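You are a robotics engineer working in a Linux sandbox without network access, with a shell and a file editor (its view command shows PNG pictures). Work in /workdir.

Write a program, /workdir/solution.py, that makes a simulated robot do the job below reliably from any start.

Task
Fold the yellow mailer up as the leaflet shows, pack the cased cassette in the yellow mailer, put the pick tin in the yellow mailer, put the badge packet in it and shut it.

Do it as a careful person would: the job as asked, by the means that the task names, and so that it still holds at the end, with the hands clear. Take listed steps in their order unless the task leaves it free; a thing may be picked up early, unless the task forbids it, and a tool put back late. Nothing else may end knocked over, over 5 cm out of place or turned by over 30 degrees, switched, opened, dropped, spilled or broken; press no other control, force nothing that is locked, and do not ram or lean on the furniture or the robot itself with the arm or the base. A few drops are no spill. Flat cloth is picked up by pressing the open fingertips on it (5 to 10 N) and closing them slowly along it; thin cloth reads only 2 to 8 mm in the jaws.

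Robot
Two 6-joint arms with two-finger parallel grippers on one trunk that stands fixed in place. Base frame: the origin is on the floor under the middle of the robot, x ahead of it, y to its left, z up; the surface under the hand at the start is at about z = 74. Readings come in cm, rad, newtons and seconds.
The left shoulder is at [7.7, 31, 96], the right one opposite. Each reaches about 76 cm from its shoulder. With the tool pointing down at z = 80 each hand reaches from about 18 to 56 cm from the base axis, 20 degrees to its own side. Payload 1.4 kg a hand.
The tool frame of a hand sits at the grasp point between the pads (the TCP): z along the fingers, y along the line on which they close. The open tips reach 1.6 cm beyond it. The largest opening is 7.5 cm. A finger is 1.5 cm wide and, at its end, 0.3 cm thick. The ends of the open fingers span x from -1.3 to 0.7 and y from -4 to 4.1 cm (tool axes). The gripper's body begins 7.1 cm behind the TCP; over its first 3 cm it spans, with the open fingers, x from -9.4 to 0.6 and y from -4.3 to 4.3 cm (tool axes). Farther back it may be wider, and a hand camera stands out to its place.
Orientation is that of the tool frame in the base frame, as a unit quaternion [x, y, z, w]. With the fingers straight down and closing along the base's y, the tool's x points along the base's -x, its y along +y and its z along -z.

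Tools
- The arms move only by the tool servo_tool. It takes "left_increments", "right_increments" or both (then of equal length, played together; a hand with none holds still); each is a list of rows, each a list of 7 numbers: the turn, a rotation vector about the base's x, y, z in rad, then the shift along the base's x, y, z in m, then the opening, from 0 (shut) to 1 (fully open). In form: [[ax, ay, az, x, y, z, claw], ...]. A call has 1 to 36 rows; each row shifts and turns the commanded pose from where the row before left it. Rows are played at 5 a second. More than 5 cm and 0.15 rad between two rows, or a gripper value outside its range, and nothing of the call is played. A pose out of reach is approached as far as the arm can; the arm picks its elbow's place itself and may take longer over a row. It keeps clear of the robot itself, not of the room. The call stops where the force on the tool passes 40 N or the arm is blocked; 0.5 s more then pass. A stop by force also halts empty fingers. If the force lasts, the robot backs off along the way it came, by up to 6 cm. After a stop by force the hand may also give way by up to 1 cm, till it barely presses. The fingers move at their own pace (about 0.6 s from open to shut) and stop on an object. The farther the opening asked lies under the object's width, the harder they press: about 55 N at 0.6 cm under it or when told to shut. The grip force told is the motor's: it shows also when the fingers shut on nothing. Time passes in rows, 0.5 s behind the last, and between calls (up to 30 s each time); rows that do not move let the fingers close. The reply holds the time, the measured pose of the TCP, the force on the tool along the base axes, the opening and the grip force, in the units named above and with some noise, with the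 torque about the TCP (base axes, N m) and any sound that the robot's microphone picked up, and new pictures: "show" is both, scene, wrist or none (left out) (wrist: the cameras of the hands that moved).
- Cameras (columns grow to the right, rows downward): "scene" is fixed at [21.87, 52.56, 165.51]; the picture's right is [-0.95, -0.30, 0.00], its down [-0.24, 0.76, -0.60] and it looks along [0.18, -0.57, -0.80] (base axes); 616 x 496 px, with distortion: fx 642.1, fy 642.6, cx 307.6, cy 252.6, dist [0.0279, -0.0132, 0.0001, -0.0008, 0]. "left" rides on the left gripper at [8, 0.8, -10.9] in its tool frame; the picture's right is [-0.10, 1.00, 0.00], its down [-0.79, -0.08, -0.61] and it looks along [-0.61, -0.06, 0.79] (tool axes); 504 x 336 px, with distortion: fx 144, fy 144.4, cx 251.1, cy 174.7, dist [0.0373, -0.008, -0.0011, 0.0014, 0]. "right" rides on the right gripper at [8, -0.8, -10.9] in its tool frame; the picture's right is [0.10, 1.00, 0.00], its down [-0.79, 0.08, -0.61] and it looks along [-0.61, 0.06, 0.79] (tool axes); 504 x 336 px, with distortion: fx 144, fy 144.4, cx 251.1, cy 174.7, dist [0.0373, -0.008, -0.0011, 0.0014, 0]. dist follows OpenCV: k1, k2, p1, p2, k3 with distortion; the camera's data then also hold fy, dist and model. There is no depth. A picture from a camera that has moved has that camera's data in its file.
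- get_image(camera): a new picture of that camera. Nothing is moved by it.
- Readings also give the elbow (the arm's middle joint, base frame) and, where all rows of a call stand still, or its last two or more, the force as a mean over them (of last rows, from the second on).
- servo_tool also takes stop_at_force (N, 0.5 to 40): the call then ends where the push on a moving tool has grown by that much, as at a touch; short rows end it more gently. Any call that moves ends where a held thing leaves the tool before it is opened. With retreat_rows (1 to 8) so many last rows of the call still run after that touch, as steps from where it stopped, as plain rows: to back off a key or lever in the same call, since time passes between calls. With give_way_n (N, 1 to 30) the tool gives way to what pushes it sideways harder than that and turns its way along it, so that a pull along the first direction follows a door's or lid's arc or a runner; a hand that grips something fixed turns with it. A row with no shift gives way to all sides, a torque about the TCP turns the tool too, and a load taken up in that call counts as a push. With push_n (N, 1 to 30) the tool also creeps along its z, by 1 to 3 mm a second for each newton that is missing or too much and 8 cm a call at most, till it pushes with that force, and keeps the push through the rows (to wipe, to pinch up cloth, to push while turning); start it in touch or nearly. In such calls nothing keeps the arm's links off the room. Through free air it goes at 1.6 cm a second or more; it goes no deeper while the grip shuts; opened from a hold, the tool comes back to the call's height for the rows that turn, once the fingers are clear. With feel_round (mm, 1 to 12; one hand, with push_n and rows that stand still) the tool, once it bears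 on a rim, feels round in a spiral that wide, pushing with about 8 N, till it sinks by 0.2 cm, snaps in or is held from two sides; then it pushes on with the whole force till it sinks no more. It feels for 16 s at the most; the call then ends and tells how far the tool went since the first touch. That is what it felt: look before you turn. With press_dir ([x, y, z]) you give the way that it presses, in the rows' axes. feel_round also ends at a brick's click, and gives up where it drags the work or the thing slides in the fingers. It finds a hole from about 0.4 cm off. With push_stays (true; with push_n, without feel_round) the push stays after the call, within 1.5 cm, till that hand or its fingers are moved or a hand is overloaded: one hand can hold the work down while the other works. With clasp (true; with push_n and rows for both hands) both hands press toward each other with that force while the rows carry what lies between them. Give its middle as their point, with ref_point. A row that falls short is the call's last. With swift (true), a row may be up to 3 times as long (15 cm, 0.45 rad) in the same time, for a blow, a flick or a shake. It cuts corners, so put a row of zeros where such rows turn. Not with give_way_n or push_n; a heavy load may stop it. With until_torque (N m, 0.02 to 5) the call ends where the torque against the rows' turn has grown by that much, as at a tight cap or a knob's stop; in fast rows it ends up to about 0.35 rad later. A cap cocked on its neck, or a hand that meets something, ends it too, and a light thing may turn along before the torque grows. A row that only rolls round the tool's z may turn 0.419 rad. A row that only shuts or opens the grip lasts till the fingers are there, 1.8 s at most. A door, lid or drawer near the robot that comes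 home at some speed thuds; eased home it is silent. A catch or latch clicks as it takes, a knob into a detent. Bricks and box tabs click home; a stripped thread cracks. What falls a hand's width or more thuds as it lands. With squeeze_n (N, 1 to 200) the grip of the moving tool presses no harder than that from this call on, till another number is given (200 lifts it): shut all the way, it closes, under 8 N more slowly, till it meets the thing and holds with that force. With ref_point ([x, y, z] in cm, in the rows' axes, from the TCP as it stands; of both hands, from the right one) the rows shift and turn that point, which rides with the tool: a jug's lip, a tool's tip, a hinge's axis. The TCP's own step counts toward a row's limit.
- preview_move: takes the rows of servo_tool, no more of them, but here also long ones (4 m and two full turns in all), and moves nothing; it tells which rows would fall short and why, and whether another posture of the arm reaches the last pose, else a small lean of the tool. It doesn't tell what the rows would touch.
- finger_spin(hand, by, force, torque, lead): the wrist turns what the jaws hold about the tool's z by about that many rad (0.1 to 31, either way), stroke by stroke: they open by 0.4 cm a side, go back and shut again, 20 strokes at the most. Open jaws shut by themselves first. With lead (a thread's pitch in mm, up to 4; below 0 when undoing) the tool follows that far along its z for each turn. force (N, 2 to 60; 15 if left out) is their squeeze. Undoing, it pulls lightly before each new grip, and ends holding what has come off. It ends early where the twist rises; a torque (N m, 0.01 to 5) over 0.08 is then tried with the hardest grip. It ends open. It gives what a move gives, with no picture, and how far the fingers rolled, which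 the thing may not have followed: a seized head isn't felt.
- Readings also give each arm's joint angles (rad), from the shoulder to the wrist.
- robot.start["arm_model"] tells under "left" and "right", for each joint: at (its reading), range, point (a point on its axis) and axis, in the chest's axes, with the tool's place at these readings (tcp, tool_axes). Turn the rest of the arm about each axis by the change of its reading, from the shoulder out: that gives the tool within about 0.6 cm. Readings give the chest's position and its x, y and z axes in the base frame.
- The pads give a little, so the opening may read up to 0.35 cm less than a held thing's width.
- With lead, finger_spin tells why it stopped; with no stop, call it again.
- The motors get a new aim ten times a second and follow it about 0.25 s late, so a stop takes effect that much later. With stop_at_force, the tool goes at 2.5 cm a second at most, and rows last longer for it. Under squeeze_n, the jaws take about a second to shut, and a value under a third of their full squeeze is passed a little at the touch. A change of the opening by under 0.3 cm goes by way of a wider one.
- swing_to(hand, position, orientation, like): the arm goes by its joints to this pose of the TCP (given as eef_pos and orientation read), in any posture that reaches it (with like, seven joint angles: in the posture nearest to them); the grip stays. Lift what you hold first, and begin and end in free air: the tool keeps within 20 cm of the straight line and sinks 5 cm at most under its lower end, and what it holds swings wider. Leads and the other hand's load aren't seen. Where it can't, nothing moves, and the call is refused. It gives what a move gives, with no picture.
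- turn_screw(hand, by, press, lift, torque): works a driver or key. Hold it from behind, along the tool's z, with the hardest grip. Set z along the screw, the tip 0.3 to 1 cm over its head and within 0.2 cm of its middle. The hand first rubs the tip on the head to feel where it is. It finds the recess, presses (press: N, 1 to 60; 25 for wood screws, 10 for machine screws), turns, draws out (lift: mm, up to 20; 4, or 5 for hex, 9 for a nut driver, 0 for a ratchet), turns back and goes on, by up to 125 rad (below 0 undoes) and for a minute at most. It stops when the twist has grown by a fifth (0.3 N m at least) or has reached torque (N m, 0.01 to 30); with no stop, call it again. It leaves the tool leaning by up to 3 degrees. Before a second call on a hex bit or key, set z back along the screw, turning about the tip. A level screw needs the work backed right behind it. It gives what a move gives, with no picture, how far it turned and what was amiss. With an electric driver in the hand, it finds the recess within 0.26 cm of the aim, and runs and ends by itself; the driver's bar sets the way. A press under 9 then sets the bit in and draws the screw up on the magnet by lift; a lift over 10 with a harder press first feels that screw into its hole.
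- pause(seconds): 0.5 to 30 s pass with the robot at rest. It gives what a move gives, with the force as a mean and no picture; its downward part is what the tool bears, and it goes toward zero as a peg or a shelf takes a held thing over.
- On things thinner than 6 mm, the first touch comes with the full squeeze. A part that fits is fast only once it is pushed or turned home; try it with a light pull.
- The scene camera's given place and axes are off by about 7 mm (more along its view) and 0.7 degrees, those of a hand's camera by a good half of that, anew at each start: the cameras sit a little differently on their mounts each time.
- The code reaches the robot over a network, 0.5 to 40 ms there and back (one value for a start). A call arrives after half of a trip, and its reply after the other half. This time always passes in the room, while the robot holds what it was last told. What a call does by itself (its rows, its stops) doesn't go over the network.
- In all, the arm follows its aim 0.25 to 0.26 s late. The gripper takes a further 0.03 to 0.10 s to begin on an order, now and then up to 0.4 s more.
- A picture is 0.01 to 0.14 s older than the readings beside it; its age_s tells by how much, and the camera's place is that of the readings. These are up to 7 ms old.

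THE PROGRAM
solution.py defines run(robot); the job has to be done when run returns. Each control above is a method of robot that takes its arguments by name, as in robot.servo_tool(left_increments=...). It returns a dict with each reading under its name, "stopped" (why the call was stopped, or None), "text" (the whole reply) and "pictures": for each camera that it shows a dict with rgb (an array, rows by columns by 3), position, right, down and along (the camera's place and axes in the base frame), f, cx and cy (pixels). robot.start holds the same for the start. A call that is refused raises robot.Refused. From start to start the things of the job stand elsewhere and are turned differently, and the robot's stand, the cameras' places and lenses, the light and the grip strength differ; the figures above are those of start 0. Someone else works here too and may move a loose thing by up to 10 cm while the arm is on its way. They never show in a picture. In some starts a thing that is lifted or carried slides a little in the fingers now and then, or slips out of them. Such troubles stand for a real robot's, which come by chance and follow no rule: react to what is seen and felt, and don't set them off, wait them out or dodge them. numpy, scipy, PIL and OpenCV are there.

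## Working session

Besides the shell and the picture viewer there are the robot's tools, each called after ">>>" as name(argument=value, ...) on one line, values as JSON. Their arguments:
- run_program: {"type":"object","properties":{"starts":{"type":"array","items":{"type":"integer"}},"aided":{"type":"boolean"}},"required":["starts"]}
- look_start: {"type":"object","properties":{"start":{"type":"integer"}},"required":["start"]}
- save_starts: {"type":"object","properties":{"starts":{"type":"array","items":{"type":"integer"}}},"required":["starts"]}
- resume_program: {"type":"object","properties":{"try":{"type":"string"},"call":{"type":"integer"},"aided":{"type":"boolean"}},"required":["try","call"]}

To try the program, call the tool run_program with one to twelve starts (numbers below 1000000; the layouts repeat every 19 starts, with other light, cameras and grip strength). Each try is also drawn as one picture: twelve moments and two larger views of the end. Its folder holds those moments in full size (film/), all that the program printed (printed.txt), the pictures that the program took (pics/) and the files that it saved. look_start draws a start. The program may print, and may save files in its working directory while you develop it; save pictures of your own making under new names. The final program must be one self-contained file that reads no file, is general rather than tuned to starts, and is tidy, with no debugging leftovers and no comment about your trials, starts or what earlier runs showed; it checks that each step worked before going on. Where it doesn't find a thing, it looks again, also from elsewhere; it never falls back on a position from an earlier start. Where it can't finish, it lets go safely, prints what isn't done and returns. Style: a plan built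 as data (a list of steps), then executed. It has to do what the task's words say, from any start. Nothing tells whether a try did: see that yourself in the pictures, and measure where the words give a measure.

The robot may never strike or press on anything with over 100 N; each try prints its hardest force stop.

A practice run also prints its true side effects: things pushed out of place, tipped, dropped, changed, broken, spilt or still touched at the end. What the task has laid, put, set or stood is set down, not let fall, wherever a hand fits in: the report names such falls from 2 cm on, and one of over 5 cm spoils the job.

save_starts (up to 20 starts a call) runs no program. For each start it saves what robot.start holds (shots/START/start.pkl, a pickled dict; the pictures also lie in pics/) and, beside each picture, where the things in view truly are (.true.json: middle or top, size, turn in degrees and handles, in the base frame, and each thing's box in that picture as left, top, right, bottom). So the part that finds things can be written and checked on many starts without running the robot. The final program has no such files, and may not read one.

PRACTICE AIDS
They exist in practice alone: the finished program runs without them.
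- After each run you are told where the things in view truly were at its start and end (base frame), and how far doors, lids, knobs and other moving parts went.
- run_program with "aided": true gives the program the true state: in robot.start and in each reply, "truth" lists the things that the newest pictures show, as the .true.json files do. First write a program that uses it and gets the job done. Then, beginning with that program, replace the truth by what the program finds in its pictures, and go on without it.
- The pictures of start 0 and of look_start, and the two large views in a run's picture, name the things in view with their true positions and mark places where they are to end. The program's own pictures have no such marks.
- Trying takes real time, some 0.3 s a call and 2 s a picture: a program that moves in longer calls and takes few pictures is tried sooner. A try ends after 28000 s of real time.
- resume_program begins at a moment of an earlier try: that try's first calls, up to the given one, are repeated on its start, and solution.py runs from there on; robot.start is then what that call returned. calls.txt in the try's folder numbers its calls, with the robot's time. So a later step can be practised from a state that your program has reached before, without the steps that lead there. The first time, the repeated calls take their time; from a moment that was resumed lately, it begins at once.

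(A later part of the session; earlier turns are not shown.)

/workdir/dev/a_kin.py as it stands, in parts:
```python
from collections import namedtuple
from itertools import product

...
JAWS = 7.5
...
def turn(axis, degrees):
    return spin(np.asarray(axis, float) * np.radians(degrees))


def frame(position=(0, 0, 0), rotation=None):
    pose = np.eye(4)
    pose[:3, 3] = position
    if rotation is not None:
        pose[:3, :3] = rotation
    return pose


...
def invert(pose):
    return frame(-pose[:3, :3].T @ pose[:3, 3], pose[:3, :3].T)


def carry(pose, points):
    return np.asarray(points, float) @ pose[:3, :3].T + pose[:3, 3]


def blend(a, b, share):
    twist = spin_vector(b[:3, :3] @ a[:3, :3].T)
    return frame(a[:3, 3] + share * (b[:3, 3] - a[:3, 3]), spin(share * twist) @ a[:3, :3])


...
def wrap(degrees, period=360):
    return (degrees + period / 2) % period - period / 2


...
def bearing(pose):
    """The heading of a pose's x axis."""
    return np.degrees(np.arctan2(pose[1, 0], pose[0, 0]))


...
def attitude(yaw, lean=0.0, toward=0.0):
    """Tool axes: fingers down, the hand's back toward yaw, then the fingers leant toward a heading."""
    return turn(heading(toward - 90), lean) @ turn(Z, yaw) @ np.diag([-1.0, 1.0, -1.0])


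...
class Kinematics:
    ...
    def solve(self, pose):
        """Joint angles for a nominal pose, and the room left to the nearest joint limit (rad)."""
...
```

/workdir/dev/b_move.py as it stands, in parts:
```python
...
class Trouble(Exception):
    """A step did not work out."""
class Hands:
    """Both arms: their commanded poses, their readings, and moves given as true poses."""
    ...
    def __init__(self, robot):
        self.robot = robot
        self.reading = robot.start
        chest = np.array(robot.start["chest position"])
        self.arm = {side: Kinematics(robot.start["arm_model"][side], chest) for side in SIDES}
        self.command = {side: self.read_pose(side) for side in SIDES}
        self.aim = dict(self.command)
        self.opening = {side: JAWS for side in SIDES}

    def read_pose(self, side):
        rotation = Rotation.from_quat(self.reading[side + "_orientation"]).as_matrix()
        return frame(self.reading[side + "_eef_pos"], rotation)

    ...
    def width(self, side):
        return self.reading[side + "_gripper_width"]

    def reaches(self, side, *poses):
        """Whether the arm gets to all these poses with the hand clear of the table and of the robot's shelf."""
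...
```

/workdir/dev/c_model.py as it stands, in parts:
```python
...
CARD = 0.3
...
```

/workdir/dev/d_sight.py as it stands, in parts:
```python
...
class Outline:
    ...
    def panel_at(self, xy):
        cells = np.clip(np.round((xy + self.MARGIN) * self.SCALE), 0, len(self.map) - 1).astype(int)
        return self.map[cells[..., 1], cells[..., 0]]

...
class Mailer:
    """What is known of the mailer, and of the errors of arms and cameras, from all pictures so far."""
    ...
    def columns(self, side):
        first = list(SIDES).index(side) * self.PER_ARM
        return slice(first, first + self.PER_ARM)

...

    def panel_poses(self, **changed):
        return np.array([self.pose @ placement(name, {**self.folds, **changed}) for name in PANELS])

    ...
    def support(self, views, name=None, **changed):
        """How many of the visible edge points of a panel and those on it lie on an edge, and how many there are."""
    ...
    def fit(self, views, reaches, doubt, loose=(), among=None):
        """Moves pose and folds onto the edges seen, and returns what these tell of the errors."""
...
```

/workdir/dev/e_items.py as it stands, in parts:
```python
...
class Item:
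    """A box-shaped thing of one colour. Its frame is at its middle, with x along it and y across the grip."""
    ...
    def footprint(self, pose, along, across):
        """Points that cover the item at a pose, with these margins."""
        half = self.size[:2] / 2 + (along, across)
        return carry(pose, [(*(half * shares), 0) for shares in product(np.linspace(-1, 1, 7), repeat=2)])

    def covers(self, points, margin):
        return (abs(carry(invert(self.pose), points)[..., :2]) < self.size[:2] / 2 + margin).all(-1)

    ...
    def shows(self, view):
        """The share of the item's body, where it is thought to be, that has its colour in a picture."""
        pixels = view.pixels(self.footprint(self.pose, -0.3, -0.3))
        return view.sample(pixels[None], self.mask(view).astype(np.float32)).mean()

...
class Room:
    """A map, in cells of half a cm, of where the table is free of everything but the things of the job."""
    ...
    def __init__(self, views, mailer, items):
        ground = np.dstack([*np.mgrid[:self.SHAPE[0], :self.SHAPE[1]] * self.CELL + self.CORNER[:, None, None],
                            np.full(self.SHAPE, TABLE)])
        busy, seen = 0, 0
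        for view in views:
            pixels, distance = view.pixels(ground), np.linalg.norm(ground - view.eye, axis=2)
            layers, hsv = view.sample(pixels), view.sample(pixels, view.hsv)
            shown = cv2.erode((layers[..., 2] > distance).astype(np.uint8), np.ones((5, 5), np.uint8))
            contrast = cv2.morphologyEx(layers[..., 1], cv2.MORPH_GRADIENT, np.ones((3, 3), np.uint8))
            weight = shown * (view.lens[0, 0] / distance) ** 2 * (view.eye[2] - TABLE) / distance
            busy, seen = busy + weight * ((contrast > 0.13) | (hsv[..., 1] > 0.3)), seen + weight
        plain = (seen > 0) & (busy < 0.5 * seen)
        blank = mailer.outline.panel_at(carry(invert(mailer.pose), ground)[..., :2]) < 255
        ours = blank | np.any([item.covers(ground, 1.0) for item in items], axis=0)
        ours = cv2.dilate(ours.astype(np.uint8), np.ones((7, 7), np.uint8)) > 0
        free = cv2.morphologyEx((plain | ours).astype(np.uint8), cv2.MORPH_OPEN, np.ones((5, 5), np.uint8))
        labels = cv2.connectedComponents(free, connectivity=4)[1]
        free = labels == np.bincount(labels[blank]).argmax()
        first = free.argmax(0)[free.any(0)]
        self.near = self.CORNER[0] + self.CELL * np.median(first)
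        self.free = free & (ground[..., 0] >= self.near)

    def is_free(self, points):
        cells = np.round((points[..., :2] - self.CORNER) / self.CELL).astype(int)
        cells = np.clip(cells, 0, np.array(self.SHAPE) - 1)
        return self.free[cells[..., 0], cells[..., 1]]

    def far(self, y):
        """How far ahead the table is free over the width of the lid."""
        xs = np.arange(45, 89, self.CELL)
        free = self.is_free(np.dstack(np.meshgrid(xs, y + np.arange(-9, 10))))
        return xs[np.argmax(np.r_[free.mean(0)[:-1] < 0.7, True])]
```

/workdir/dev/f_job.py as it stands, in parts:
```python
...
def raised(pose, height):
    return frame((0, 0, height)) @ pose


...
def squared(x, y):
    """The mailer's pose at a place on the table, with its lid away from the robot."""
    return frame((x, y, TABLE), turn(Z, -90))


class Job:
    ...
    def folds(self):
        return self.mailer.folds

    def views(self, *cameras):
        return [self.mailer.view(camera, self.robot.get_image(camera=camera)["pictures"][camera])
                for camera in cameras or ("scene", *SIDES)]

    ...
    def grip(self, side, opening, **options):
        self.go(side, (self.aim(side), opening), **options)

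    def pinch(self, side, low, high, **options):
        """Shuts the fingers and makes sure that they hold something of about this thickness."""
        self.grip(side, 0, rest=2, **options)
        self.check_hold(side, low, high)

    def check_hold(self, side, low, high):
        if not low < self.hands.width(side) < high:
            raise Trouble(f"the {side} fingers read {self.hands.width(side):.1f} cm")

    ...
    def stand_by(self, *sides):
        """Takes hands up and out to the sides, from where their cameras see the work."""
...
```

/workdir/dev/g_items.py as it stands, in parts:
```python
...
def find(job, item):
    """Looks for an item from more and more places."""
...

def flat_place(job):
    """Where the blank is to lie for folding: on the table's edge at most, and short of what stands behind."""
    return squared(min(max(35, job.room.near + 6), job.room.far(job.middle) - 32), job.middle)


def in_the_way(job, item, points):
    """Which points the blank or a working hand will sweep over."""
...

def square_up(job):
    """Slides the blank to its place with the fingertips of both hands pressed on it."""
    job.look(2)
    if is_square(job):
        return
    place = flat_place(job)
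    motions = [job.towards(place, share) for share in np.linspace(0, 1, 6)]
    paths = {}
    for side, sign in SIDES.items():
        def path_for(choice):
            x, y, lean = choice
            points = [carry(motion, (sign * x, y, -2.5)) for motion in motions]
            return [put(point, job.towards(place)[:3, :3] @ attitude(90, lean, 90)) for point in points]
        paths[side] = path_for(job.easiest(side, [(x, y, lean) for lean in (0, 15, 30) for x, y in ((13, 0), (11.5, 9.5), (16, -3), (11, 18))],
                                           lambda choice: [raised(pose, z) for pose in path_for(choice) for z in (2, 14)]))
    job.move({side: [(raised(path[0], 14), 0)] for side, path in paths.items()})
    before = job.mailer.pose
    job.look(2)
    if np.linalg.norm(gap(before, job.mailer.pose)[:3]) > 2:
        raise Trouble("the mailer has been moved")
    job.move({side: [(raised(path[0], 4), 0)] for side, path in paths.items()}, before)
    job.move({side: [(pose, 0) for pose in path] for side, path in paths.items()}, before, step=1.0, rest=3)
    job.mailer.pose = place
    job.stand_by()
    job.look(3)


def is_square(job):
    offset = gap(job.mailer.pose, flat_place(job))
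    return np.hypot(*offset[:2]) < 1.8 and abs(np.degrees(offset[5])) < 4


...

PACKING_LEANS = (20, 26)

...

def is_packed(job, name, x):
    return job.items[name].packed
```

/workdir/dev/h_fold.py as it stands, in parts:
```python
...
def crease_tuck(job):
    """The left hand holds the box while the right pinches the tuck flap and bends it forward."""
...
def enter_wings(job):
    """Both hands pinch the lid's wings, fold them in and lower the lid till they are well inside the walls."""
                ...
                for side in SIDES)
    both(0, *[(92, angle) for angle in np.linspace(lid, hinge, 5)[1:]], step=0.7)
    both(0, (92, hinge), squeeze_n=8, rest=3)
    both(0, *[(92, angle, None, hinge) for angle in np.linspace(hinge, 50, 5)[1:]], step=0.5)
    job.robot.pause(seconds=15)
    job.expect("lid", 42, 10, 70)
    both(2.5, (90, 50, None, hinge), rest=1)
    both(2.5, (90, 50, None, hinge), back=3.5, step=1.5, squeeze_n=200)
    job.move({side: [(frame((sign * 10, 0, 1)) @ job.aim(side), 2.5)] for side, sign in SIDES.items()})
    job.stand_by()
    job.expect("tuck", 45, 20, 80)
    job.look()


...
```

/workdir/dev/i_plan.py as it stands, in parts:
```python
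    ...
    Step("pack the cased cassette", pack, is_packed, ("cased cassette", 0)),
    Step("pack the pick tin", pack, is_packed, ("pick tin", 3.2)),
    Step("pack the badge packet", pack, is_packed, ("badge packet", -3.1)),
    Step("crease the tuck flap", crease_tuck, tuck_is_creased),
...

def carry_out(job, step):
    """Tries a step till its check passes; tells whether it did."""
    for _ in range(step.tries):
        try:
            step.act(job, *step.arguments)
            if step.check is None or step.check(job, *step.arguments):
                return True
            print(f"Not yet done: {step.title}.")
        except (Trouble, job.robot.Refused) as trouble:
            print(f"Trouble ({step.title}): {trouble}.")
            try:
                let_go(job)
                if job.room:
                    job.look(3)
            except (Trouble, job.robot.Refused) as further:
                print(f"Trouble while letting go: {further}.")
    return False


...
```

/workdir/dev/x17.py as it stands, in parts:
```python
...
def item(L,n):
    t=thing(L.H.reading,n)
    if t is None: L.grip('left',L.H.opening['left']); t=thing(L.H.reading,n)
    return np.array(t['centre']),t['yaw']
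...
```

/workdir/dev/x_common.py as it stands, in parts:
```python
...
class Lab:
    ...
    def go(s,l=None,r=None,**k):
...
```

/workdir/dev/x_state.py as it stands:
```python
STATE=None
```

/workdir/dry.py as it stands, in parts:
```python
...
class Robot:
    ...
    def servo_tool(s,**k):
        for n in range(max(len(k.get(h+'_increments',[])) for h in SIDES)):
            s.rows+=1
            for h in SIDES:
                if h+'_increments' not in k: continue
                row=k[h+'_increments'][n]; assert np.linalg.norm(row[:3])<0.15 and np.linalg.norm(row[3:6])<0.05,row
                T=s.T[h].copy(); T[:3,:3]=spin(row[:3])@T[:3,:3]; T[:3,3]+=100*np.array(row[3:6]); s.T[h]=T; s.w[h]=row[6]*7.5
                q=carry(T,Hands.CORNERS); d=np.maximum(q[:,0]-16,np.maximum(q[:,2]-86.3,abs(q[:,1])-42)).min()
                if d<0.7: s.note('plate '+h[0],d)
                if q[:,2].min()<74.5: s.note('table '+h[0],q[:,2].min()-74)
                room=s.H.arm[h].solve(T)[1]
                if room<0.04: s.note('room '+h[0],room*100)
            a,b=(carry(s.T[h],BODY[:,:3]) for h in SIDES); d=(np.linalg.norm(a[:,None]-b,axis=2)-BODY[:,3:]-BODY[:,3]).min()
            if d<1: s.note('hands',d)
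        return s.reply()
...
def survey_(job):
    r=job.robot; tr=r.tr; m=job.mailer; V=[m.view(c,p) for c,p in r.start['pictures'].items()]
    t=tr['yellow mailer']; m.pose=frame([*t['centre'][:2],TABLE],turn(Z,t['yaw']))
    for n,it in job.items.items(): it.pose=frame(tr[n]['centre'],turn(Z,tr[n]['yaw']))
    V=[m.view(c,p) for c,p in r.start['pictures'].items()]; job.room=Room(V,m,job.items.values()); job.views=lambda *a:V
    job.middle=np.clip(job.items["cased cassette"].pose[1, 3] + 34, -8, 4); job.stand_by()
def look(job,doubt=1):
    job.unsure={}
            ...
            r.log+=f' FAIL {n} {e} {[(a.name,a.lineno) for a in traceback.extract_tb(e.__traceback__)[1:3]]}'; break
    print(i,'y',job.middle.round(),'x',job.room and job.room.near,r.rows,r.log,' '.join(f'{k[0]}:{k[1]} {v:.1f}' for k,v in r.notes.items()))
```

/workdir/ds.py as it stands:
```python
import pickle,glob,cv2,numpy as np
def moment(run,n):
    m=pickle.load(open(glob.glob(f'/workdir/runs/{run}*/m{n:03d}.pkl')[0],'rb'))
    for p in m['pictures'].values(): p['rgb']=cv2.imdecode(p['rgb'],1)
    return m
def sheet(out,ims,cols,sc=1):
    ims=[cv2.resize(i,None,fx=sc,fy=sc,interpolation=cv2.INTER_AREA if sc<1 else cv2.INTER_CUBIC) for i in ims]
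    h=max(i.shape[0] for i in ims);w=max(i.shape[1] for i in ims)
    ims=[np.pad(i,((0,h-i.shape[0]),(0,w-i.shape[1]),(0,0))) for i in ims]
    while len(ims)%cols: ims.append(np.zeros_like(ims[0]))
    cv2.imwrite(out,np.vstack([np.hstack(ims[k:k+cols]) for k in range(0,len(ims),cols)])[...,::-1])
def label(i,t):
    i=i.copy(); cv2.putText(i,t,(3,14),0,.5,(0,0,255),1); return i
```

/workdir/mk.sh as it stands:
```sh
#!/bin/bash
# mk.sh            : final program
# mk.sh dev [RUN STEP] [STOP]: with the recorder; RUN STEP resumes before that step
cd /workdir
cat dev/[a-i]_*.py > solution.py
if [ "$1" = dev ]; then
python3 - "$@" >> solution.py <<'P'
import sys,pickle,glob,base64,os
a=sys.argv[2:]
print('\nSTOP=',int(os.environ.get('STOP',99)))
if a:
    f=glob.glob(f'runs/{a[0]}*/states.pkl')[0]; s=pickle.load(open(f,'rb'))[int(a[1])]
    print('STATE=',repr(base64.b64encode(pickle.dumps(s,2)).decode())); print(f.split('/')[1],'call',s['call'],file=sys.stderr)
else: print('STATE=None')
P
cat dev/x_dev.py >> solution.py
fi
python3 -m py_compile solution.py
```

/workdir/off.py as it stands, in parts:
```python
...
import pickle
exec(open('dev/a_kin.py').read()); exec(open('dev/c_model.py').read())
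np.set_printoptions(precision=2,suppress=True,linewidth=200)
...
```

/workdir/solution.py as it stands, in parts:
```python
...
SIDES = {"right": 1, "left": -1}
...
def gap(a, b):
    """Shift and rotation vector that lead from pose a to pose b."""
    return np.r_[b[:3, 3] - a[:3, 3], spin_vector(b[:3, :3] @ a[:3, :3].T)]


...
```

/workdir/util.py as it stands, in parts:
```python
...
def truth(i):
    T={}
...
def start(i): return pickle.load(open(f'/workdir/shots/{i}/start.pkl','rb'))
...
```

```bash
cd /workdir && cat > dev/x_dev.py <<'EOF'
import pickle, base64, sys, time, traceback
np.set_printoptions(precision=1, suppress=True, linewidth=200)
LOG = open('log.txt', 'w')
def log(*a):
    print(*a, file=LOG); LOG.flush()
def short(n):
    return ''.join(w[0] for w in n.split()) if ' ' in n else n
def plain(v):
    if isinstance(v, np.ndarray): return ('nd', v.tolist())
    if isinstance(v, dict): return {k: plain(x) for k, x in v.items()}
    if isinstance(v, np.generic): return v.item()
    if isinstance(v, (list, tuple)): return type(v)(plain(x) for x in v)
    return v
def unplain(v):
    if isinstance(v, tuple) and len(v) == 2 and v[0] == 'nd': return np.array(v[1])
    if isinstance(v, dict): return {k: unplain(x) for k, x in v.items()}
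    if isinstance(v, (list, tuple)): return type(v)(unplain(x) for x in v)
    return v
class Spy:
    def __init__(s, robot):
        s.real, s.start, s.Refused, s.calls, s.pics, s.job = robot, robot.start, robot.Refused, 0, 0, None
        s.truth, s.shown, s.t, s.lastpics, s.looks = {}, {}, 0, {}, []
        s.take(robot.start)
    def take(s, r):
        for t in r.get('truth') or []: s.truth[t['name']] = t
        s.t = r.get('time_s', s.t)
    def angles(s):
        return {k[14:].replace(' flap', ''): t['now'] for k, t in s.truth.items() if 'now' in t and k.startswith('yellow')}
    def pose(s):
        m = s.truth.get('yellow mailer')
        return m and np.array([*m['centre'], m['yaw'], m['tilt']])
    def where(s):
        names = [f for f in traceback.extract_stack()[:-2] if f.name not in ('play', 'move', 'go', 'grip', 'pinch', 'both', 'carry_out', 'run', 'dev_run', '<module>', '<listcomp>', 'moved') and f.filename == log.__code__.co_filename]
        return '>'.join(f'{f.name[:12]}:{f.lineno}' for f in names[-2:])
    def moved(s, r, sides):
        s.calls += 1; s.take(r); out = f'{s.calls} t{s.t:.0f} {s.where()}'
        job = s.job
        for h in sides:
            job.hands.reading = r
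            tip = carry(invert(job.mailer.pose) @ job.hands.pose(h), [0, 0, 1.6])
            lag = invert(job.mailer.pose)[:3, :3] @ gap(job.hands.read_pose(h), job.hands.command[h])[:3]
            out += f" {h[0].upper()}{tip} lag{lag} F{(invert(job.mailer.pose)[:3,:3]@r[h+'_force']).round().astype(int)} w{r[h+'_gripper_width']:.2f}"
        out = ' '.join(out.split()).replace('[ ', '[')
        A = s.angles()
        ch = {k: v for k, v in A.items() if abs(v - s.shown.get(k, 0)) > 3}; s.shown.update(ch)
        if ch: out += ' | ' + ' '.join(f'{short(k)}={v:.0f}' for k, v in ch.items())
        p = s.pose()
        if p is not None and (abs(p - s.shown.get('M', 0)) > [0.4, 0.4, 0.4, 2, 3]).any(): s.shown['M'] = p; out += f' M{p}'
        for n in ('cased cassette', 'pick tin', 'badge packet'):
            t = s.truth.get(n)
            if t:
                p = np.array([*t['centre'], t['yaw'], t['tilt']])
                if (abs(p - s.shown.get(n, 0)) > [0.6, 0.6, 0.6, 5, 5]).any(): s.shown[n] = p; out += f' {n.split()[1]}{p}'
        for line in r['text'].splitlines():
            if 'heard' in line or 'reach' in line: out += ' !' + line.strip()[:90]
        if r['stopped']: out += ' STOP ' + str(r['stopped'])[:90]
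        log(out)
        return r
    def servo_tool(s, **k):
        return s.moved(s.real.servo_tool(**k), [h for h in SIDES if h + '_increments' in k])
    def pause(s, **k):
        return s.moved(s.real.pause(**k), [])
    def get_image(s, camera):
        r = s.real.get_image(camera=camera); s.calls += 1; s.pics += 1; s.take(r)
        s.lastpics[camera] = s.pics
        return r
def snapshot(job):
    spy = job.robot
    part = lambda o, *skip: {k: v for k, v in vars(o).items() if k not in skip}
    room = job.room and {**part(job.room), 'free': np.packbits(job.room.free).tobytes()}
    return plain(dict(call=spy.calls, truth=spy.truth, start={k: spy.start[k] for k in ('arm_model', 'chest position')},
                hands=part(job.hands, 'robot', 'arm', 'reading'), mailer=part(job.mailer, 'hands', 'outline'),
                items={n: part(i) for n, i in job.items.items()}, room=room, job=part(job, 'robot', 'hands', 'mailer', 'items', 'room')))
def restore(job, st):
    vars(job.hands).update(st['hands']); vars(job.mailer).update(st['mailer']); vars(job).update(st['job'])
    for n, i in job.items.items(): vars(i).update(st['items'][n])
    if st['room']:
        job.room = Room.__new__(Room); vars(job.room).update(st['room'])
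        job.room.free = np.unpackbits(np.frombuffer(st['room']['free'], np.uint8)).reshape(Room.SHAPE) > 0
    for h in SIDES: job.hands.arm[h].error = job.mailer.errors[job.mailer.columns(h)]
_track = Mailer.track
def track(self, views, doubt, ranges):
    spy = self.hands.robot
    rec = dict(pics=dict(spy.lastpics), doubt=doubt, ranges=dict(ranges), call=spy.calls, truth=dict(spy.truth),
               reading={k: v for k, v in self.hands.reading.items() if k.startswith(('left', 'right'))},
               mailer={k: v for k, v in vars(self).items() if k not in ('hands', 'outline')})
    rec = plain(rec); rec['mailer']['locked'] = set(self.locked); t0 = time.process_time()
    ok = _track(self, views, doubt, ranges)
    spy.looks.append(rec); pickle.dump(spy.looks, open('looks.pkl', 'wb'), 2)
    f, c = self.support(views); A = spy.angles(); p = spy.pose()
    est = np.array([*self.pose[:3, 3], bearing(self.pose)])
    out = f'   LOOK{len(spy.looks)-1} pics..{spy.pics} {"ok" if ok else "FAILED"} {f/max(c,1):.2f}/{c} {time.process_time()-t0:.1f}s M{est}'
    if p is not None: out += f' err{np.r_[est[:2]-p[:2], wrap(est[3]-p[3])]}'
    out += ' ' + ' '.join(f'{short(k)}={v:.0f}' + (f'({A[k]:.0f})' if k in A else '') for k, v in self.folds.items() if k in ranges or abs(v - A.get(k, v)) > 6)
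    log(out)
    return ok
Mailer.track = track
_search, _fit = Item.search, Item.fit
DEPTH = [0]
def item_note(self, kind, match, pose):
    spy = SPY[0]; t = spy.truth.get(self.name)
    est = np.array([*pose[:3, 3], bearing(pose)]) if pose is not None else None
    log(f'   {kind} {self.name} pics..{spy.pics} {match:.2f} {est} size{self.size}' + (f" err{np.r_[est[:3]-t['centre'], wrap(est[3]-t['yaw'],180)]}" if t and pose is not None else ''))
def isearch(self, *a, **k):
    DEPTH[0] += 1; m = _search(self, *a, **k); DEPTH[0] -= 1; item_note(self, 'SEARCH', m, self.pose); return m
def ifit(self, *a, **k):
    r = _fit(self, *a, **k)
    if not DEPTH[0]: item_note(self, 'FIT', *r)
    return r
Item.search, Item.fit = isearch, ifit
SPY = []
_print = print
def print(*a, **k):
    _print(*a, **k)
    if 'file' not in k: log('#', *a)
def run(robot):
    st = STATE and unplain(pickle.loads(base64.b64decode(STATE)))
    spy = Spy(robot); SPY.append(spy)
    if st:
        spy.start.update(st['start']); spy.calls = st['call']; spy.truth = {**st['truth'], **spy.truth}
        spy.shown = spy.angles()
    job = spy.job = Job(spy); states = {}
    if st: restore(job, st)
    for index, step in enumerate(PLAN):
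        if st and index < st['index']: continue
        states[index] = {**snapshot(job), 'index': index}; pickle.dump(states, open('states.pkl', 'wb'), 2)
        if index >= STOP: print('stopped before', index, 't', spy.t); return
        log(f'== {index} {step.title} call {spy.calls} t {spy.t:.0f}')
        try: ok = carry_out(job, step)
        except Exception:
            print(traceback.format_exc()[-900:]); return
        if not ok: print('FAILED at', index, step.title, 't', spy.t); return
    print('ALL DONE t', spy.t)
EOF
STOP=3 ./mk.sh dev && cat runs/065_start6/calls.txt | head -12; ls runs/065_start6/pics | head
```

```text
1 0.1 s get_image
2 0.1 s get_image
3 0.1 s get_image
4 2.1 s servo_tool
5 3.4 s servo_tool
6 5.2 s servo_tool
7 5.2 s get_image
8 5.2 s get_image
9 5.2 s get_image
10 6.5 s servo_tool
11 7.6 s servo_tool
12 9.4 s servo_tool
000_left.json
000_left.png
000_right.json
000_right.png
000_scene.json
000_scene.png
001_scene.json
001_scene.png
002_left.json
002_left.png
```

```bash
cd /workdir && cat > t8.py <<'EOF'
import sys
src=open('dry.py').read().split('for i in map(int')[0]; exec(src)
from ds import sheet,label
ims=[]
for i in map(int,sys.argv[1:]):
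    r=Robot(i); job=Job(r); r.H=job.hands; r.log=''; r.step=0; survey_(job)
    G=np.dstack([*np.mgrid[:160,:240]*.5+Room.CORNER[:,None,None],np.full((160,240),74.)])
    im=np.zeros((160,240,3),np.uint8); im[job.room.free]=200
    im[in_the_way(job,job.items['pick tin'],G)]//=2
    blank=job.mailer.outline.panel_at(carry(invert(job.mailer.pose),G)[...,:2])<255; im[blank,2]=0
    for it,c in zip(job.items.values(),((0,0,255),(255,0,0),(0,255,0))): im[it.covers(G,0)]=c
    im=cv2.resize(im[::-1,::-1][30:],None,fx=2,fy=2,interpolation=0)
    for x in range(20,80,10): cv2.line(im,(0,int((75-x)*4)),(6,int((75-x)*4)),(255,0,255))
    for y in range(-50,60,10): cv2.line(im,(int((60-y)*4),0),(int((60-y)*4),6),(255,0,255))
    ims.append(label(im,f'{i} near {job.room.near} mid {job.middle:.0f}'))
sheet('v.png',ims,3)
EOF
python3 t8.py 3 4 5 6 7 9 13 16 17 18 11 15
```

```text
(no output)
```

View /workdir/v.png

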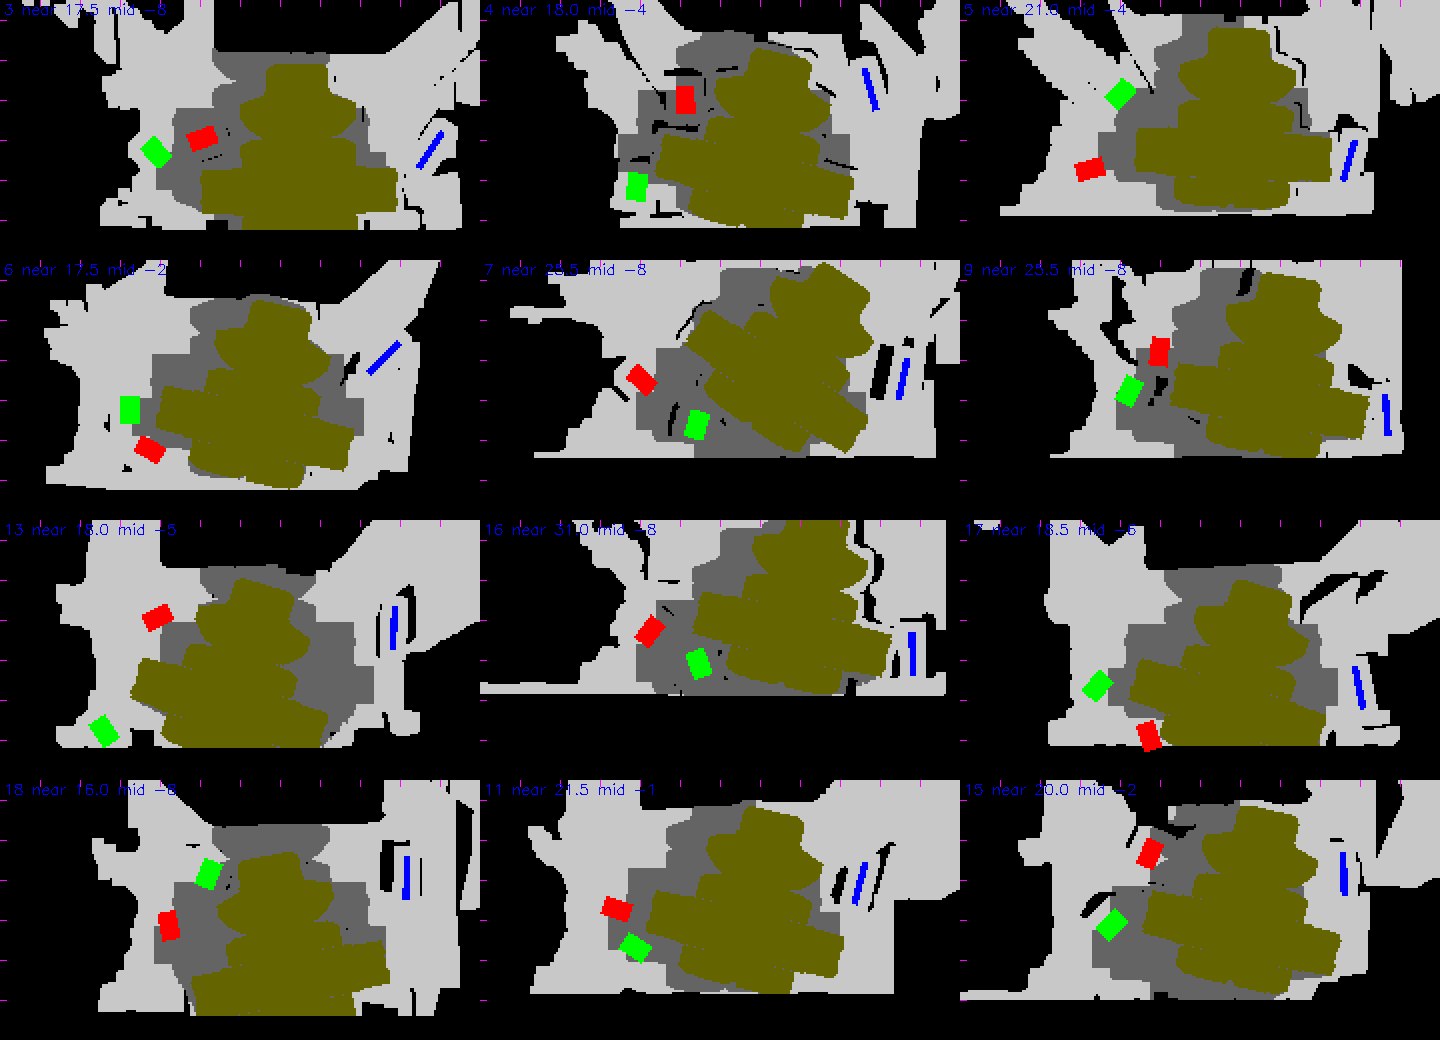

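```bash
cd /workdir && cat reach.py | head -50; sed -i 's/+ 34, -8, 4)/+ 34, -14, 4)/' dry.py dev/g_items.py && cat > t9.py <<'EOF'
import sys
src=open('dry.py').read().split('for i in map(int')[0]; exec(src)
for mid in map(float,sys.argv[2:]):
  for i in map(int,sys.argv[1].split(',')):
    r=Robot(i); job=Job(r); r.H=job.hands; r.log=''; r.step=0; survey_(job); job.middle=mid; job.mailer.pose=flat_place(job); job.stand_by()
    for n,st in list(enumerate(PLAN))[3:15]:
        r.step=n
        try: st.act(job,*st.arguments)
        except Trouble as e:
            r.log+=f' FAIL {n} {e} {[(a.name,a.lineno) for a in traceback.extract_tb(e.__traceback__)[1:3]]}'; break
    print(i,'y',job.middle,'x',job.room.near,r.rows,r.log,' '.join(f'{k[0]}:{k[1]} {v:.1f}' for k,v in r.notes.items()))
EOF
(python3 t9.py 3,9,16 -16 -12 & python3 t9.py 3,9,16 -14 -10; wait)
```

```text
src=open('dry.py').read(); exec(src[:src.index('for i in map(int')])
F0={'left back ear':90,'right back ear':90}
F1={**F0,'back wall':46,'front wall':86}; F2={**F1,'left front ear':90,'right front ear':90}
F3={**F2,'back wall':87,**{f'{s} {p}':90 for s in SIDES for p in('outer wall','wall top','inner wall')}}
def both_walls(job): roll_left_wall(job); roll_right_wall(job)
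OPS={'lear':({},fold_back_ear,'left'),'rear':({},fold_back_ear,'right'),'b1':(F0,crease_back_wall,18,40),'tilt':({**F0,'back wall':20},crease_front_wall),
 'b2':({**F0,'back wall':20},crease_back_wall,33,40),'b3':({**F0,'back wall':37},crease_back_wall,44,40),'front':({**F1,'front wall':22},stand_front_wall),
 'rfe':(F1,fold_front_ear,'right'),'lfe':(F1,fold_front_ear,'left'),'walls':(F2,both_walls),'tuck':(F3,crease_tuck),'wings':({**F3,'tuck':45},enter_wings),'shut':(F3,shut_lid)}
class Rm:
    near=15
    def far(s,y): return 100
sq=squared; mv=Hands.move
for name in sys.argv[1:]:
    F,f,*a=OPS[name]; print(name,'rows y=4,-2,-8; x=32..44')
    for y in (4,-2,-8):
        o=''
        for x in range(32,45,2):
            squared=lambda *_:sq(x,y)
            r=Robot(5); job=Job(r); r.H=job.hands; r.step=0; job.room=Rm(); job.middle=y; job.mailer.pose=sq(x,y); job.folds.update(F); job.stand_by(); r.notes={}
            try: f(job,*a); o+=' '+(','.join(f'{k[1].replace(" ","")[0]+k[1][-1]}{v:.0f}' for k,v in r.notes.items()) or 'ok').ljust(14)
            except Trouble as e:
                t=[k for k in traceback.extract_tb(e.__traceback__)][1:-1]; t=[k for k in t if k.name not in('go','move','both','easiest','both_walls')][-1]; o+=f' X{t.lineno}{str(e).split()[1][0] if "cannot" in str(e) else "e"}'.ljust(15)
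        print(o)
3 y -16.0 x 17.5 901  
9 y -16.0 x 25.5 67  FAIL 4 the work is out of the left hand's reach [('fold_back_ear', 18), ('hold_down', 103)] 4:room l 3.2
16 y -16.0 x 31.0 68  FAIL 4 the left hand cannot reach [ 41. -11.  88.] [('fold_back_ear', 17), ('move', 65)] 
3 y -12.0 x 17.5 898  
9 y -12.0 x 25.5 898  
16 y -12.0 x 31.0 905  
3 y -14.0 x 17.5 900  
9 y -14.0 x 25.5 900  
16 y -14.0 x 31.0 74  FAIL 4 the work is out of the left hand's reach [('fold_back_ear', 18), ('hold_down', 103)] 
3 y -10.0 x 17.5 897  
9 y -10.0 x 25.5 897  
16 y -10.0 x 31.0 904  
```

```bash
cd /workdir && python3 - <<'EOF'
import re
s=open('dev/g_items.py').read()
s=s.replace('''    job.middle = np.clip(job.items["cased cassette"].pose[1, 3] + 34, -14, 4)
''','''    job.middle = min(range(-12, 5), key=lambda y: crowding(job, y))
''')
a=s.index('def flat_place'); b=s.index('def square_up')
s=s[:a]+'''def flat_place(job, y):
    """Where the blank is to lie for folding: on the table's edge at most, and short of what stands behind."""
    return squared(min(max(35, job.room.near + 6), job.room.far(y) - 32), y)


def barred(job, item, middle):
    """A test for the points that the blank or a working hand will sweep over, if the work is done at this y."""
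    flat = flat_place(job, middle)
    places = [blend(job.mailer.pose, flat, share) for share in np.linspace(0, 1, 6)] + [squared(41, middle)]
    places = [invert(place) for place in places]

    def test(points):
        x, y, _ = carry(invert(flat), points).T
        if item.size[2] > 3:
            hands = (abs(x) < 31) & (abs(y) < 20)
        else:
            hands = ((abs(x) < 21) & (abs(y - 7) < 10)) | ((abs(x) < 28) & (abs(y - 1) < 4))
        return hands.any() or any(job.mailer.covers(carry(place, points)).any() for place in places)
    return test


def in_the_way(job, item, middle, margin):
    return barred(job, item, middle)(item.footprint(item.pose, margin, margin))


def crowding(job, middle):
    """How much trouble it is to do the folding at this y."""
    return abs(middle + 4) / 20 + sum(in_the_way(job, item, middle, 1) * item.size[0] for item in job.items.values())


def make_room(job):
    for item in sorted(job.items.values(), key=lambda item: -abs(item.pose[1, 3] - job.middle)):
        if in_the_way(job, item, job.middle, 0.5) or not can_pack(job, item, item.pose):
            move_aside(job, item, barred(job, item, job.middle))


def has_room(job):
    return not any(in_the_way(job, item, job.middle, 0) for item in job.items.values())


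'''+s[b:]
s=s.replace('place = flat_place(job)\n','place = flat_place(job, job.middle)\n').replace('flat_place(job))','flat_place(job, job.middle))')
a=s.index('PACKING_LEANS ='); b=s.index('def is_packed')
s=s[:a]+'''Grasp = namedtuple("Grasp", "skew short lean flip")


def packing_grasps(item, skews=(0, 12, -12)):
    return [Grasp(*values) for values in product(skews, [0], (20, 26) if item.size[0] < 8 else (0, 10, 20), (0, 180))]


def all_grasps():
    return [Grasp(*values) for values in product((0, 12, -12, 24, -24), (0, 1.5), (0, 15, 30, -20, -30, 40, 48), (0, 180))]


def holding(item, grasp, skewed=False):
    """The tool's pose in an item's frame. A skewed grasp turns the item square as the fingers shut."""
    height = max(item.size[2] - 2.5, 0.3 + 0.65 * np.sin(np.radians(abs(grasp.lean))))
    tool = put((-grasp.short, 0, height - item.size[2] / 2), attitude(*np.array([grasp.skew * skewed, grasp.lean, grasp.skew * skewed])))
    return frame(rotation=turn(Z, grasp.flip)) @ tool


def can_take(job, item, pose, grasp):
    tool = pose @ holding(item, grasp, True)
    tips = carry(tool, list(product((-2, 0.7), (-4.3, 4.3), [1])))
    others = [other for other in job.items.values() if other is not item and not other.packed]
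    return not any(other.covers(tips, 0).any() for other in others) and job.hands.reaches(item.side, tool, raised(tool, 9))


def can_pack(job, item, pose, **limits):
    return any(can_take(job, item, pose, grasp) for grasp in packing_grasps(item, **limits))


def pick_up(job, item, grasps, suits=lambda grasp: True):
    """Lifts an item with the first grasp that will do, looking again just before; returns that grasp."""
    side, opening = item.side, min(JAWS, item.size[1] + 3.3)
    for _ in range(4):
        grasp = next((grasp for grasp in grasps if can_take(job, item, item.pose, grasp) and suits(grasp)), None)
        if grasp is None:
            raise Trouble(f"there is no way to move the {item.name}")
        before = item.pose
        tool = before @ holding(item, grasp, True)
        job.go(side, (raised(tool, 9), opening), (raised(tool, 9 if item.size[2] > 3 else 7), opening), base=WORLD, rest=2)
        match, item.pose = item.fit(job.views(side), before, Item.SLIDING)
        change = gap(before, item.pose)
        if match < 0.6:
            find(job, item)
        elif np.linalg.norm(change[:3]) < 2 and abs(change[5]) < 0.2:
            tool = item.pose @ holding(item, grasp, True)
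            job.go(side, (raised(tool, 4), opening), (tool, opening), base=WORLD, step=1.5)
            job.pinch(side, item.size[1] - 0.5, item.size[1] + 0.4, squeeze_n=25)
            job.go(side, (raised(tool, 4), 0), base=WORLD, step=1.5)
            return grasp
    raise Trouble(f"the {item.name} keeps moving")


def set_down(job, item, tool, above, base):
    """Lowers the held item till the tool is at this pose, lets go and backs out the same way."""
    side = item.side
    job.go(side, (above, 0), base=base, step=3)
    job.check_hold(side, item.size[1] - 0.5, item.size[1] + 0.4)
    job.go(side, (tool, 0), base=base, step=1.5, rest=2)
    opening = min(JAWS, job.hands.width(side) + 1.0)
    job.grip(side, opening, rest=2)
    job.go(side, (above, opening), base=base, step=1.5, squeeze_n=200)


def free_places(job, item, is_barred):
    """Places on the item's side of the table from which it can be packed, the nearest first."""
    others = [other for other in job.items.values() if other is not item and not other.packed]
    spots = product(np.arange(22, 62, 1.5), np.arange(6, 50, 1.5) * -SIDES[item.side])
    for x, y in sorted(spots, key=lambda xy: np.linalg.norm(xy - item.pose[:2, 3])):
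        for yaw in range(-80, 100, 20):
            place = frame((x, y, item.pose[2, 3]), turn(Z, yaw))
            fingers = item.footprint(place, 0.5, 2)
            if (job.room.is_free(fingers).all() and not any(other.covers(fingers, 0.5).any() for other in others)
                    and not is_barred(item.footprint(place, 1.2, 1.2)) and can_pack(job, item, place, skews=[0])):
                yield place
                yield place @ frame(rotation=turn(Z, 180))


def move_aside(job, item, is_barred):
    """Takes an item to the nearest free place that is not barred."""
    places = list(islice(free_places(job, item, is_barred), 300))

    def goal(grasp):
        start = raised(item.pose @ holding(item, grasp, True), 4)
        for place in places:
            tool = place @ holding(item, grasp)
            if job.hands.reaches(item.side, tool, *[blend(start, raised(tool, 4), share) for share in (1, 0.75, 0.5, 0.25)]):
                return place
        return None

    grasp = pick_up(job, item, all_grasps(), lambda grasp: goal(grasp) is not None)
    place = goal(grasp)
    if place is not None:
        item.pose = place
    tool = item.pose @ holding(item, grasp)
    set_down(job, item, tool, raised(tool, 4), WORLD)
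    job.stand_by(item.side)


def pack(job, name, x):
    """Puts an item in the box: a standing one along the back wall, a lying one on the floor."""
    item = job.items[name]
    side, standing, small = item.side, item.size[2] > 3, item.size[0] < 8
    job.stand_by()
    job.look()
    find(job, item)
    if not can_pack(job, item, item.pose):
        move_aside(job, item, lambda points: (abs(carry(invert(job.mailer.pose), points)[:, 0]) < 19).any())
    held = holding(item, pick_up(job, item, packing_grasps(item))._replace(flip=0))
    floor = CARD + item.size[2] / 2
    if standing:
        place = frame((x, 3.4, floor), turn(X, 6) @ turn(Z, 180))
    else:
        place = frame((x, -1.3, floor), turn(Z, 90 if small else 180))
    above = frame((0, -2.4 * standing, 10)) @ place @ held
    job.go(side, (raised(job.aim(side), 4), 0), (frame((SIDES[side] * 14, -1, 1)) @ above, 0), step=3)
    job.check_hold(side, item.size[1] - 0.5, item.size[1] + 0.4)
    set_down(job, item, place @ held, above, None)
    item.pose = job.mailer.pose @ place
    item.packed = item.shows(job.views(side)[0]) > 0.25
    job.stand_by(side)


'''+s[b:]
open('dev/g_items.py','w').write(s)
s=open('dev/a_kin.py').read().replace('import product','import islice, product'); open('dev/a_kin.py','w').write(s)
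s=open('dev/d_sight.py').read().replace('''    def panel_poses(self''','''    def covers(self, points):
        """Which points, given in the mailer's frame, lie under the flat blank."""
        return self.outline.panel_at(points[..., :2]) < 255

    def panel_poses(self'''); open('dev/d_sight.py','w').write(s)
s=open('dev/e_items.py').read().replace('mailer.outline.panel_at(carry(invert(mailer.pose), ground)[..., :2]) < 255','mailer.covers(carry(invert(mailer.pose), ground))'); open('dev/e_items.py','w').write(s)
s=open('dev/h_fold.py').read().replace('frame((sign * 10, 0, 1))','frame((sign * 5, 0, 2))'); open('dev/h_fold.py','w').write(s)
s=open('dry.py').read().replace('job.middle=np.clip(job.items["cased cassette"].pose[1, 3] + 34, -14, 4)','job.middle=min(range(-12, 5), key=lambda y: crowding(job, y))').replace('job.middle.round()','job.middle'); open('dry.py','w').write(s)
EOF
time (python3 dry.py 0 1 2 3 4 5 6 7 8 9 > o1.txt 2>&1 & python3 dry.py 10 11 12 13 14 15 16 17 18 > o2.txt 2>&1; wait); cat o1.txt o2.txt
```

```text
0 y -3 x 19.5 1328  [tin [61. 18.]->[60. 18.] lean 40] FAIL 19 the right hand cannot reach [ 34. -14.  85.] [('enter_wings', 367), ('move', 65)] 18:room r 1.9
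1 y 3 x 31.5 1288  FAIL 19 the right hand cannot reach [ 34. -14.  85.] [('enter_wings', 367), ('move', 65)] 18:room r 1.9
2 y -4 x 29.0 1415  [tin [54. 21.]->[54. 21.] lean 0] [packet [61. 22.]->[60. 22.] lean 48] [tin [48. 21.]->[46. 22.] lean 15] FAIL 19 the right hand cannot reach [ 34. -14.  85.] [('enter_wings', 367), ('move', 65)] 18:room r 1.8
3 y -4 x 17.5 1444  [packet [50. 21.]->[51. 21.] lean 0] [tin [58. 21.]->[58. 21.] lean 0] FAIL 19 the right hand cannot reach [ 34. -14.  85.] [('enter_wings', 367), ('move', 65)] 18:room r 1.8
4 y -4 x 18.0 1376  [packet [49. 24.]->[49. 24.] lean 0] [tin [56. 27.]->[56. 27.] lean 15] FAIL 19 the right hand cannot reach [ 34. -14.  85.] [('enter_wings', 367), ('move', 65)] 18:room r 1.9
5 y -7 x 21.0 1314  [cassette [ 54. -40.]->[ 53. -40.] lean 15] FAIL 19 the right hand cannot reach [ 34. -14.  85.] [('enter_wings', 367), ('move', 65)] 18:room r 1.9
6 y -8 x 17.5 1357  [cassette [ 56. -32.]->[ 56. -31.] lean 0] FAIL 19 the right hand cannot reach [ 34. -14.  85.] [('enter_wings', 367), ('move', 65)] 18:room r 1.9
7 y -11 x 25.5 1316  [packet [34. 21.]->[34. 21.] lean 0] FAIL 19 the right hand cannot reach [ 34. -14.  85.] [('enter_wings', 367), ('move', 65)] 15:hands 0.5 18:room r 1.8
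8 y -10 x 31.0 1300  FAIL 19 the right hand cannot reach [ 34. -14.  85.] [('enter_wings', 367), ('move', 65)] 18:room r 1.9
9 y -4 x 25.5 5  FAIL 1 there is no way to move the badge packet [('make_room', 70), ('move_aside', 200)] 
10 y 4 x 17.0 1346  [packet [28. 36.]->[28. 36.] lean 0] FAIL 19 the right hand cannot reach [ 34. -14.  85.] [('enter_wings', 367), ('move', 65)] 18:room r 1.9
11 y 0 x 21.5 1383  [tin [46. 28.]->[46. 28.] lean 0] [packet [30. 30.]->[30. 30.] lean 0] FAIL 19 the right hand cannot reach [ 34. -14.  85.] [('enter_wings', 367), ('move', 65)] 18:room r 1.7
12 y -4 x 21.0 10  FAIL 1 there is no way to move the cased cassette [('make_room', 70), ('move_aside', 200)] 
13 y -4 x 18.0 1348  [packet [24. 33.]->[24. 32.] lean 20] FAIL 19 the right hand cannot reach [ 34. -14.  85.] [('enter_wings', 367), ('move', 65)] 18:room r 1.8
14 y -4 x 29.5 1343  [tin [61. 16.]->[60. 17.] lean 48] FAIL 19 the right hand cannot reach [ 34. -14.  85.] [('enter_wings', 367), ('move', 65)] 18:room r 1.8
15 y -12 x 20.0 1313  [cassette [ 55. -48.]->[ 55. -48.] lean 15] FAIL 19 the right hand cannot reach [ 34. -14.  85.] [('enter_wings', 367), ('move', 65)] 18:room r 1.8
16 y -11 x 31.0 1308  [packet [37. 21.]->[37. 21.] lean 0] FAIL 19 the right hand cannot reach [ 34. -14.  85.] [('enter_wings', 367), ('move', 65)] 15:hands 0.5 18:room r 1.8
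17 y -4 x 18.5 1395  [packet [40. 27.]->[40. 27.] lean 0] [tin [24. 26.]->[24. 25.] lean 20] FAIL 19 the right hand cannot reach [ 34. -14.  85.] [('enter_wings', 367), ('move', 65)] 18:room r 1.9
18 y -4 x 16.0 1365  [tin [49. 22.]->[49. 22.] lean 0] [packet [55. 15.]->[55. 15.] lean 15] FAIL 19 the right hand cannot reach [ 34. -14.  85.] [('enter_wings', 367), ('move', 65)] 18:room r 1.7
real	1m1.473s
user	1m54.601s
sys	0m4.698s
```

```bash
cd /workdir && cat > t10.py <<'EOF'
src=open('dry.py').read(); exec(src[:src.index('for i in map(int')])
np.set_printoptions(precision=2)
F3={'left back ear':90,'right back ear':90,'front wall':86,'left front ear':90,'right front ear':90,'back wall':87,**{f'{s} {p}':90 for s in SIDES for p in('outer wall','wall top','inner wall')}}
r=Robot(5); job=Job(r); r.H=job.hands; r.step=0; job.mailer.pose=squared(41.5,-1); job.folds.update(F3); job.stand_by()
print(job.hands.arm['right'].limits.T)
mv=Hands.move
def move(s,paths,**k):
    for h,p in paths.items():
        for T,_ in p[-1:]: print(traceback.extract_stack()[-3].lineno,traceback.extract_stack()[-4].lineno,h,T[:3,3].round(1),T[:3,2],T[:3,0],*s.arm[h].solve(T))
    return mv(s,paths,**k)
Hands.move=move
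crease_tuck(job); job.folds['tuck']=45; print(); enter_wings(job)
EOF
python3 t10.py 2>&1 | grep -v left | cut -c1-170 | head -30
```

```text
[[-2.58 -1.54  0.03 -1.54  0.03 -2.06]
 [ 3.02  2.06  3.05  1.54  3.11  2.06]]
70 320 right [ 47.4  -9.  102.9] [ 0.17  0.57 -0.8 ] [ 0.12 -0.82 -0.56] [ 0.38  0.44  1.15  1.12  1.08 -1.15] 0.4183782688371107
70 321 right [48.4 -5.9 98.5] [ 0.13  0.57 -0.81] [ 0.09 -0.82 -0.57] [ 0.43  0.55  1.16  1.02  1.08 -1.09] 0.5117744876768529
70 322 right [47.2 -5.9 98.5] [ 0.09  0.57 -0.81] [ 0.06 -0.82 -0.57] [ 0.43  0.55  1.15  1.07  1.06 -1.08] 0.46143312796189373
70 324 right [44.5 -5.9 93.6] [ 0.81  0.57 -0.13] [ 0.57 -0.82 -0.09] [ 0.68  0.39  2.6  -1.29  1.63 -1.47] 0.24439070188335443
70 325 right [44.5 -5.9 96.9] [ 0.58  0.57 -0.58] [ 0.41 -0.82 -0.41] [ 0.59  0.05  2.16 -0.01  1.42 -1.16] 0.8985530730863935
70 326 right [41.6 -8.7 99.8] [ 0.58  0.57 -0.58] [ 0.41 -0.82 -0.41] [ 0.56 -0.14  2.22  0.12  1.4  -1.18] 0.838130091802122
70 327 right [ 37.7 -21.   97.4] [ 0.5   0.   -0.87] [-0.87  0.   -0.5 ] [ 0.32 -0.08  1.96  0.76  1.73  0.28] 0.7796327414234774

346 349 right [ 46.9 -18.3  93. ] [ 0.19  0.71 -0.68] [-0.25 -0.64 -0.73] [ 0.07  0.38  1.67  0.74  0.81 -1.03] 0.7721347495371784
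346 351 right [ 47.9 -14.8  89.6] [ 0.14  0.72 -0.68] [-0.2  -0.65 -0.73] [ 0.15  0.49  1.65  0.64  0.81 -1.01] 0.7717374611036714
346 352 right [ 47.4 -14.8  89.6] [ 0.07  0.74 -0.67] [-0.13 -0.66 -0.74] [ 0.14  0.53  1.58  0.78  0.77 -1.16] 0.7337780231669412
346 356 right [42.6 -9.  89.8] [ 0.71 -0.03 -0.71] [-0.71  0.02 -0.71] [0.65 0.23 2.04 0.22 2.04 0.53] 1.0151985529779561
346 360 right [39.1 -9.  86.1] [ 0.97 -0.03 -0.26] [-0.26  0.02 -0.97] [ 0.87  0.36  2.62 -1.    2.42  0.33] 0.4385346851411307
346 361 right [39.1 -9.  86.1] [ 0.97 -0.03 -0.26] [-0.26  0.02 -0.97] [ 0.87  0.36  2.62 -1.    2.42  0.33] 0.4385346851411307
346 362 right [38.1 -9.  83.4] [ 0.97 -0.03 -0.26] [-0.26  0.02 -0.97] [ 0.9   0.49  2.64 -1.14  2.45  0.35] 0.3973041883336881
346 365 right [38.1 -9.2 83.4] [ 0.97  0.   -0.26] [-0.26 -0.   -0.97] [ 0.88  0.49  2.66 -1.18  2.41  0.31] 0.3592515915399479
346 366 right [34.7 -9.2 84.3] [ 0.97  0.   -0.26] [-0.26 -0.   -0.97] [ 0.99  0.39  2.74 -1.1   2.51  0.38] 0.3155785041544541
367 12 right [ 34.7 -14.2  86.3] [ 0.97  0.   -0.26] [-0.26 -0.   -0.97] [ 0.86  0.2   2.9  -1.14  2.39  0.29] 0.15032383815176242
116 368 right [ 33.5 -25.   92.5] [ 0.34  0.   -0.94] [-0.94  0.   -0.34] [ 0.19 -0.1   2.14  0.76  1.64  0.18] 0.7750802934977634
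```

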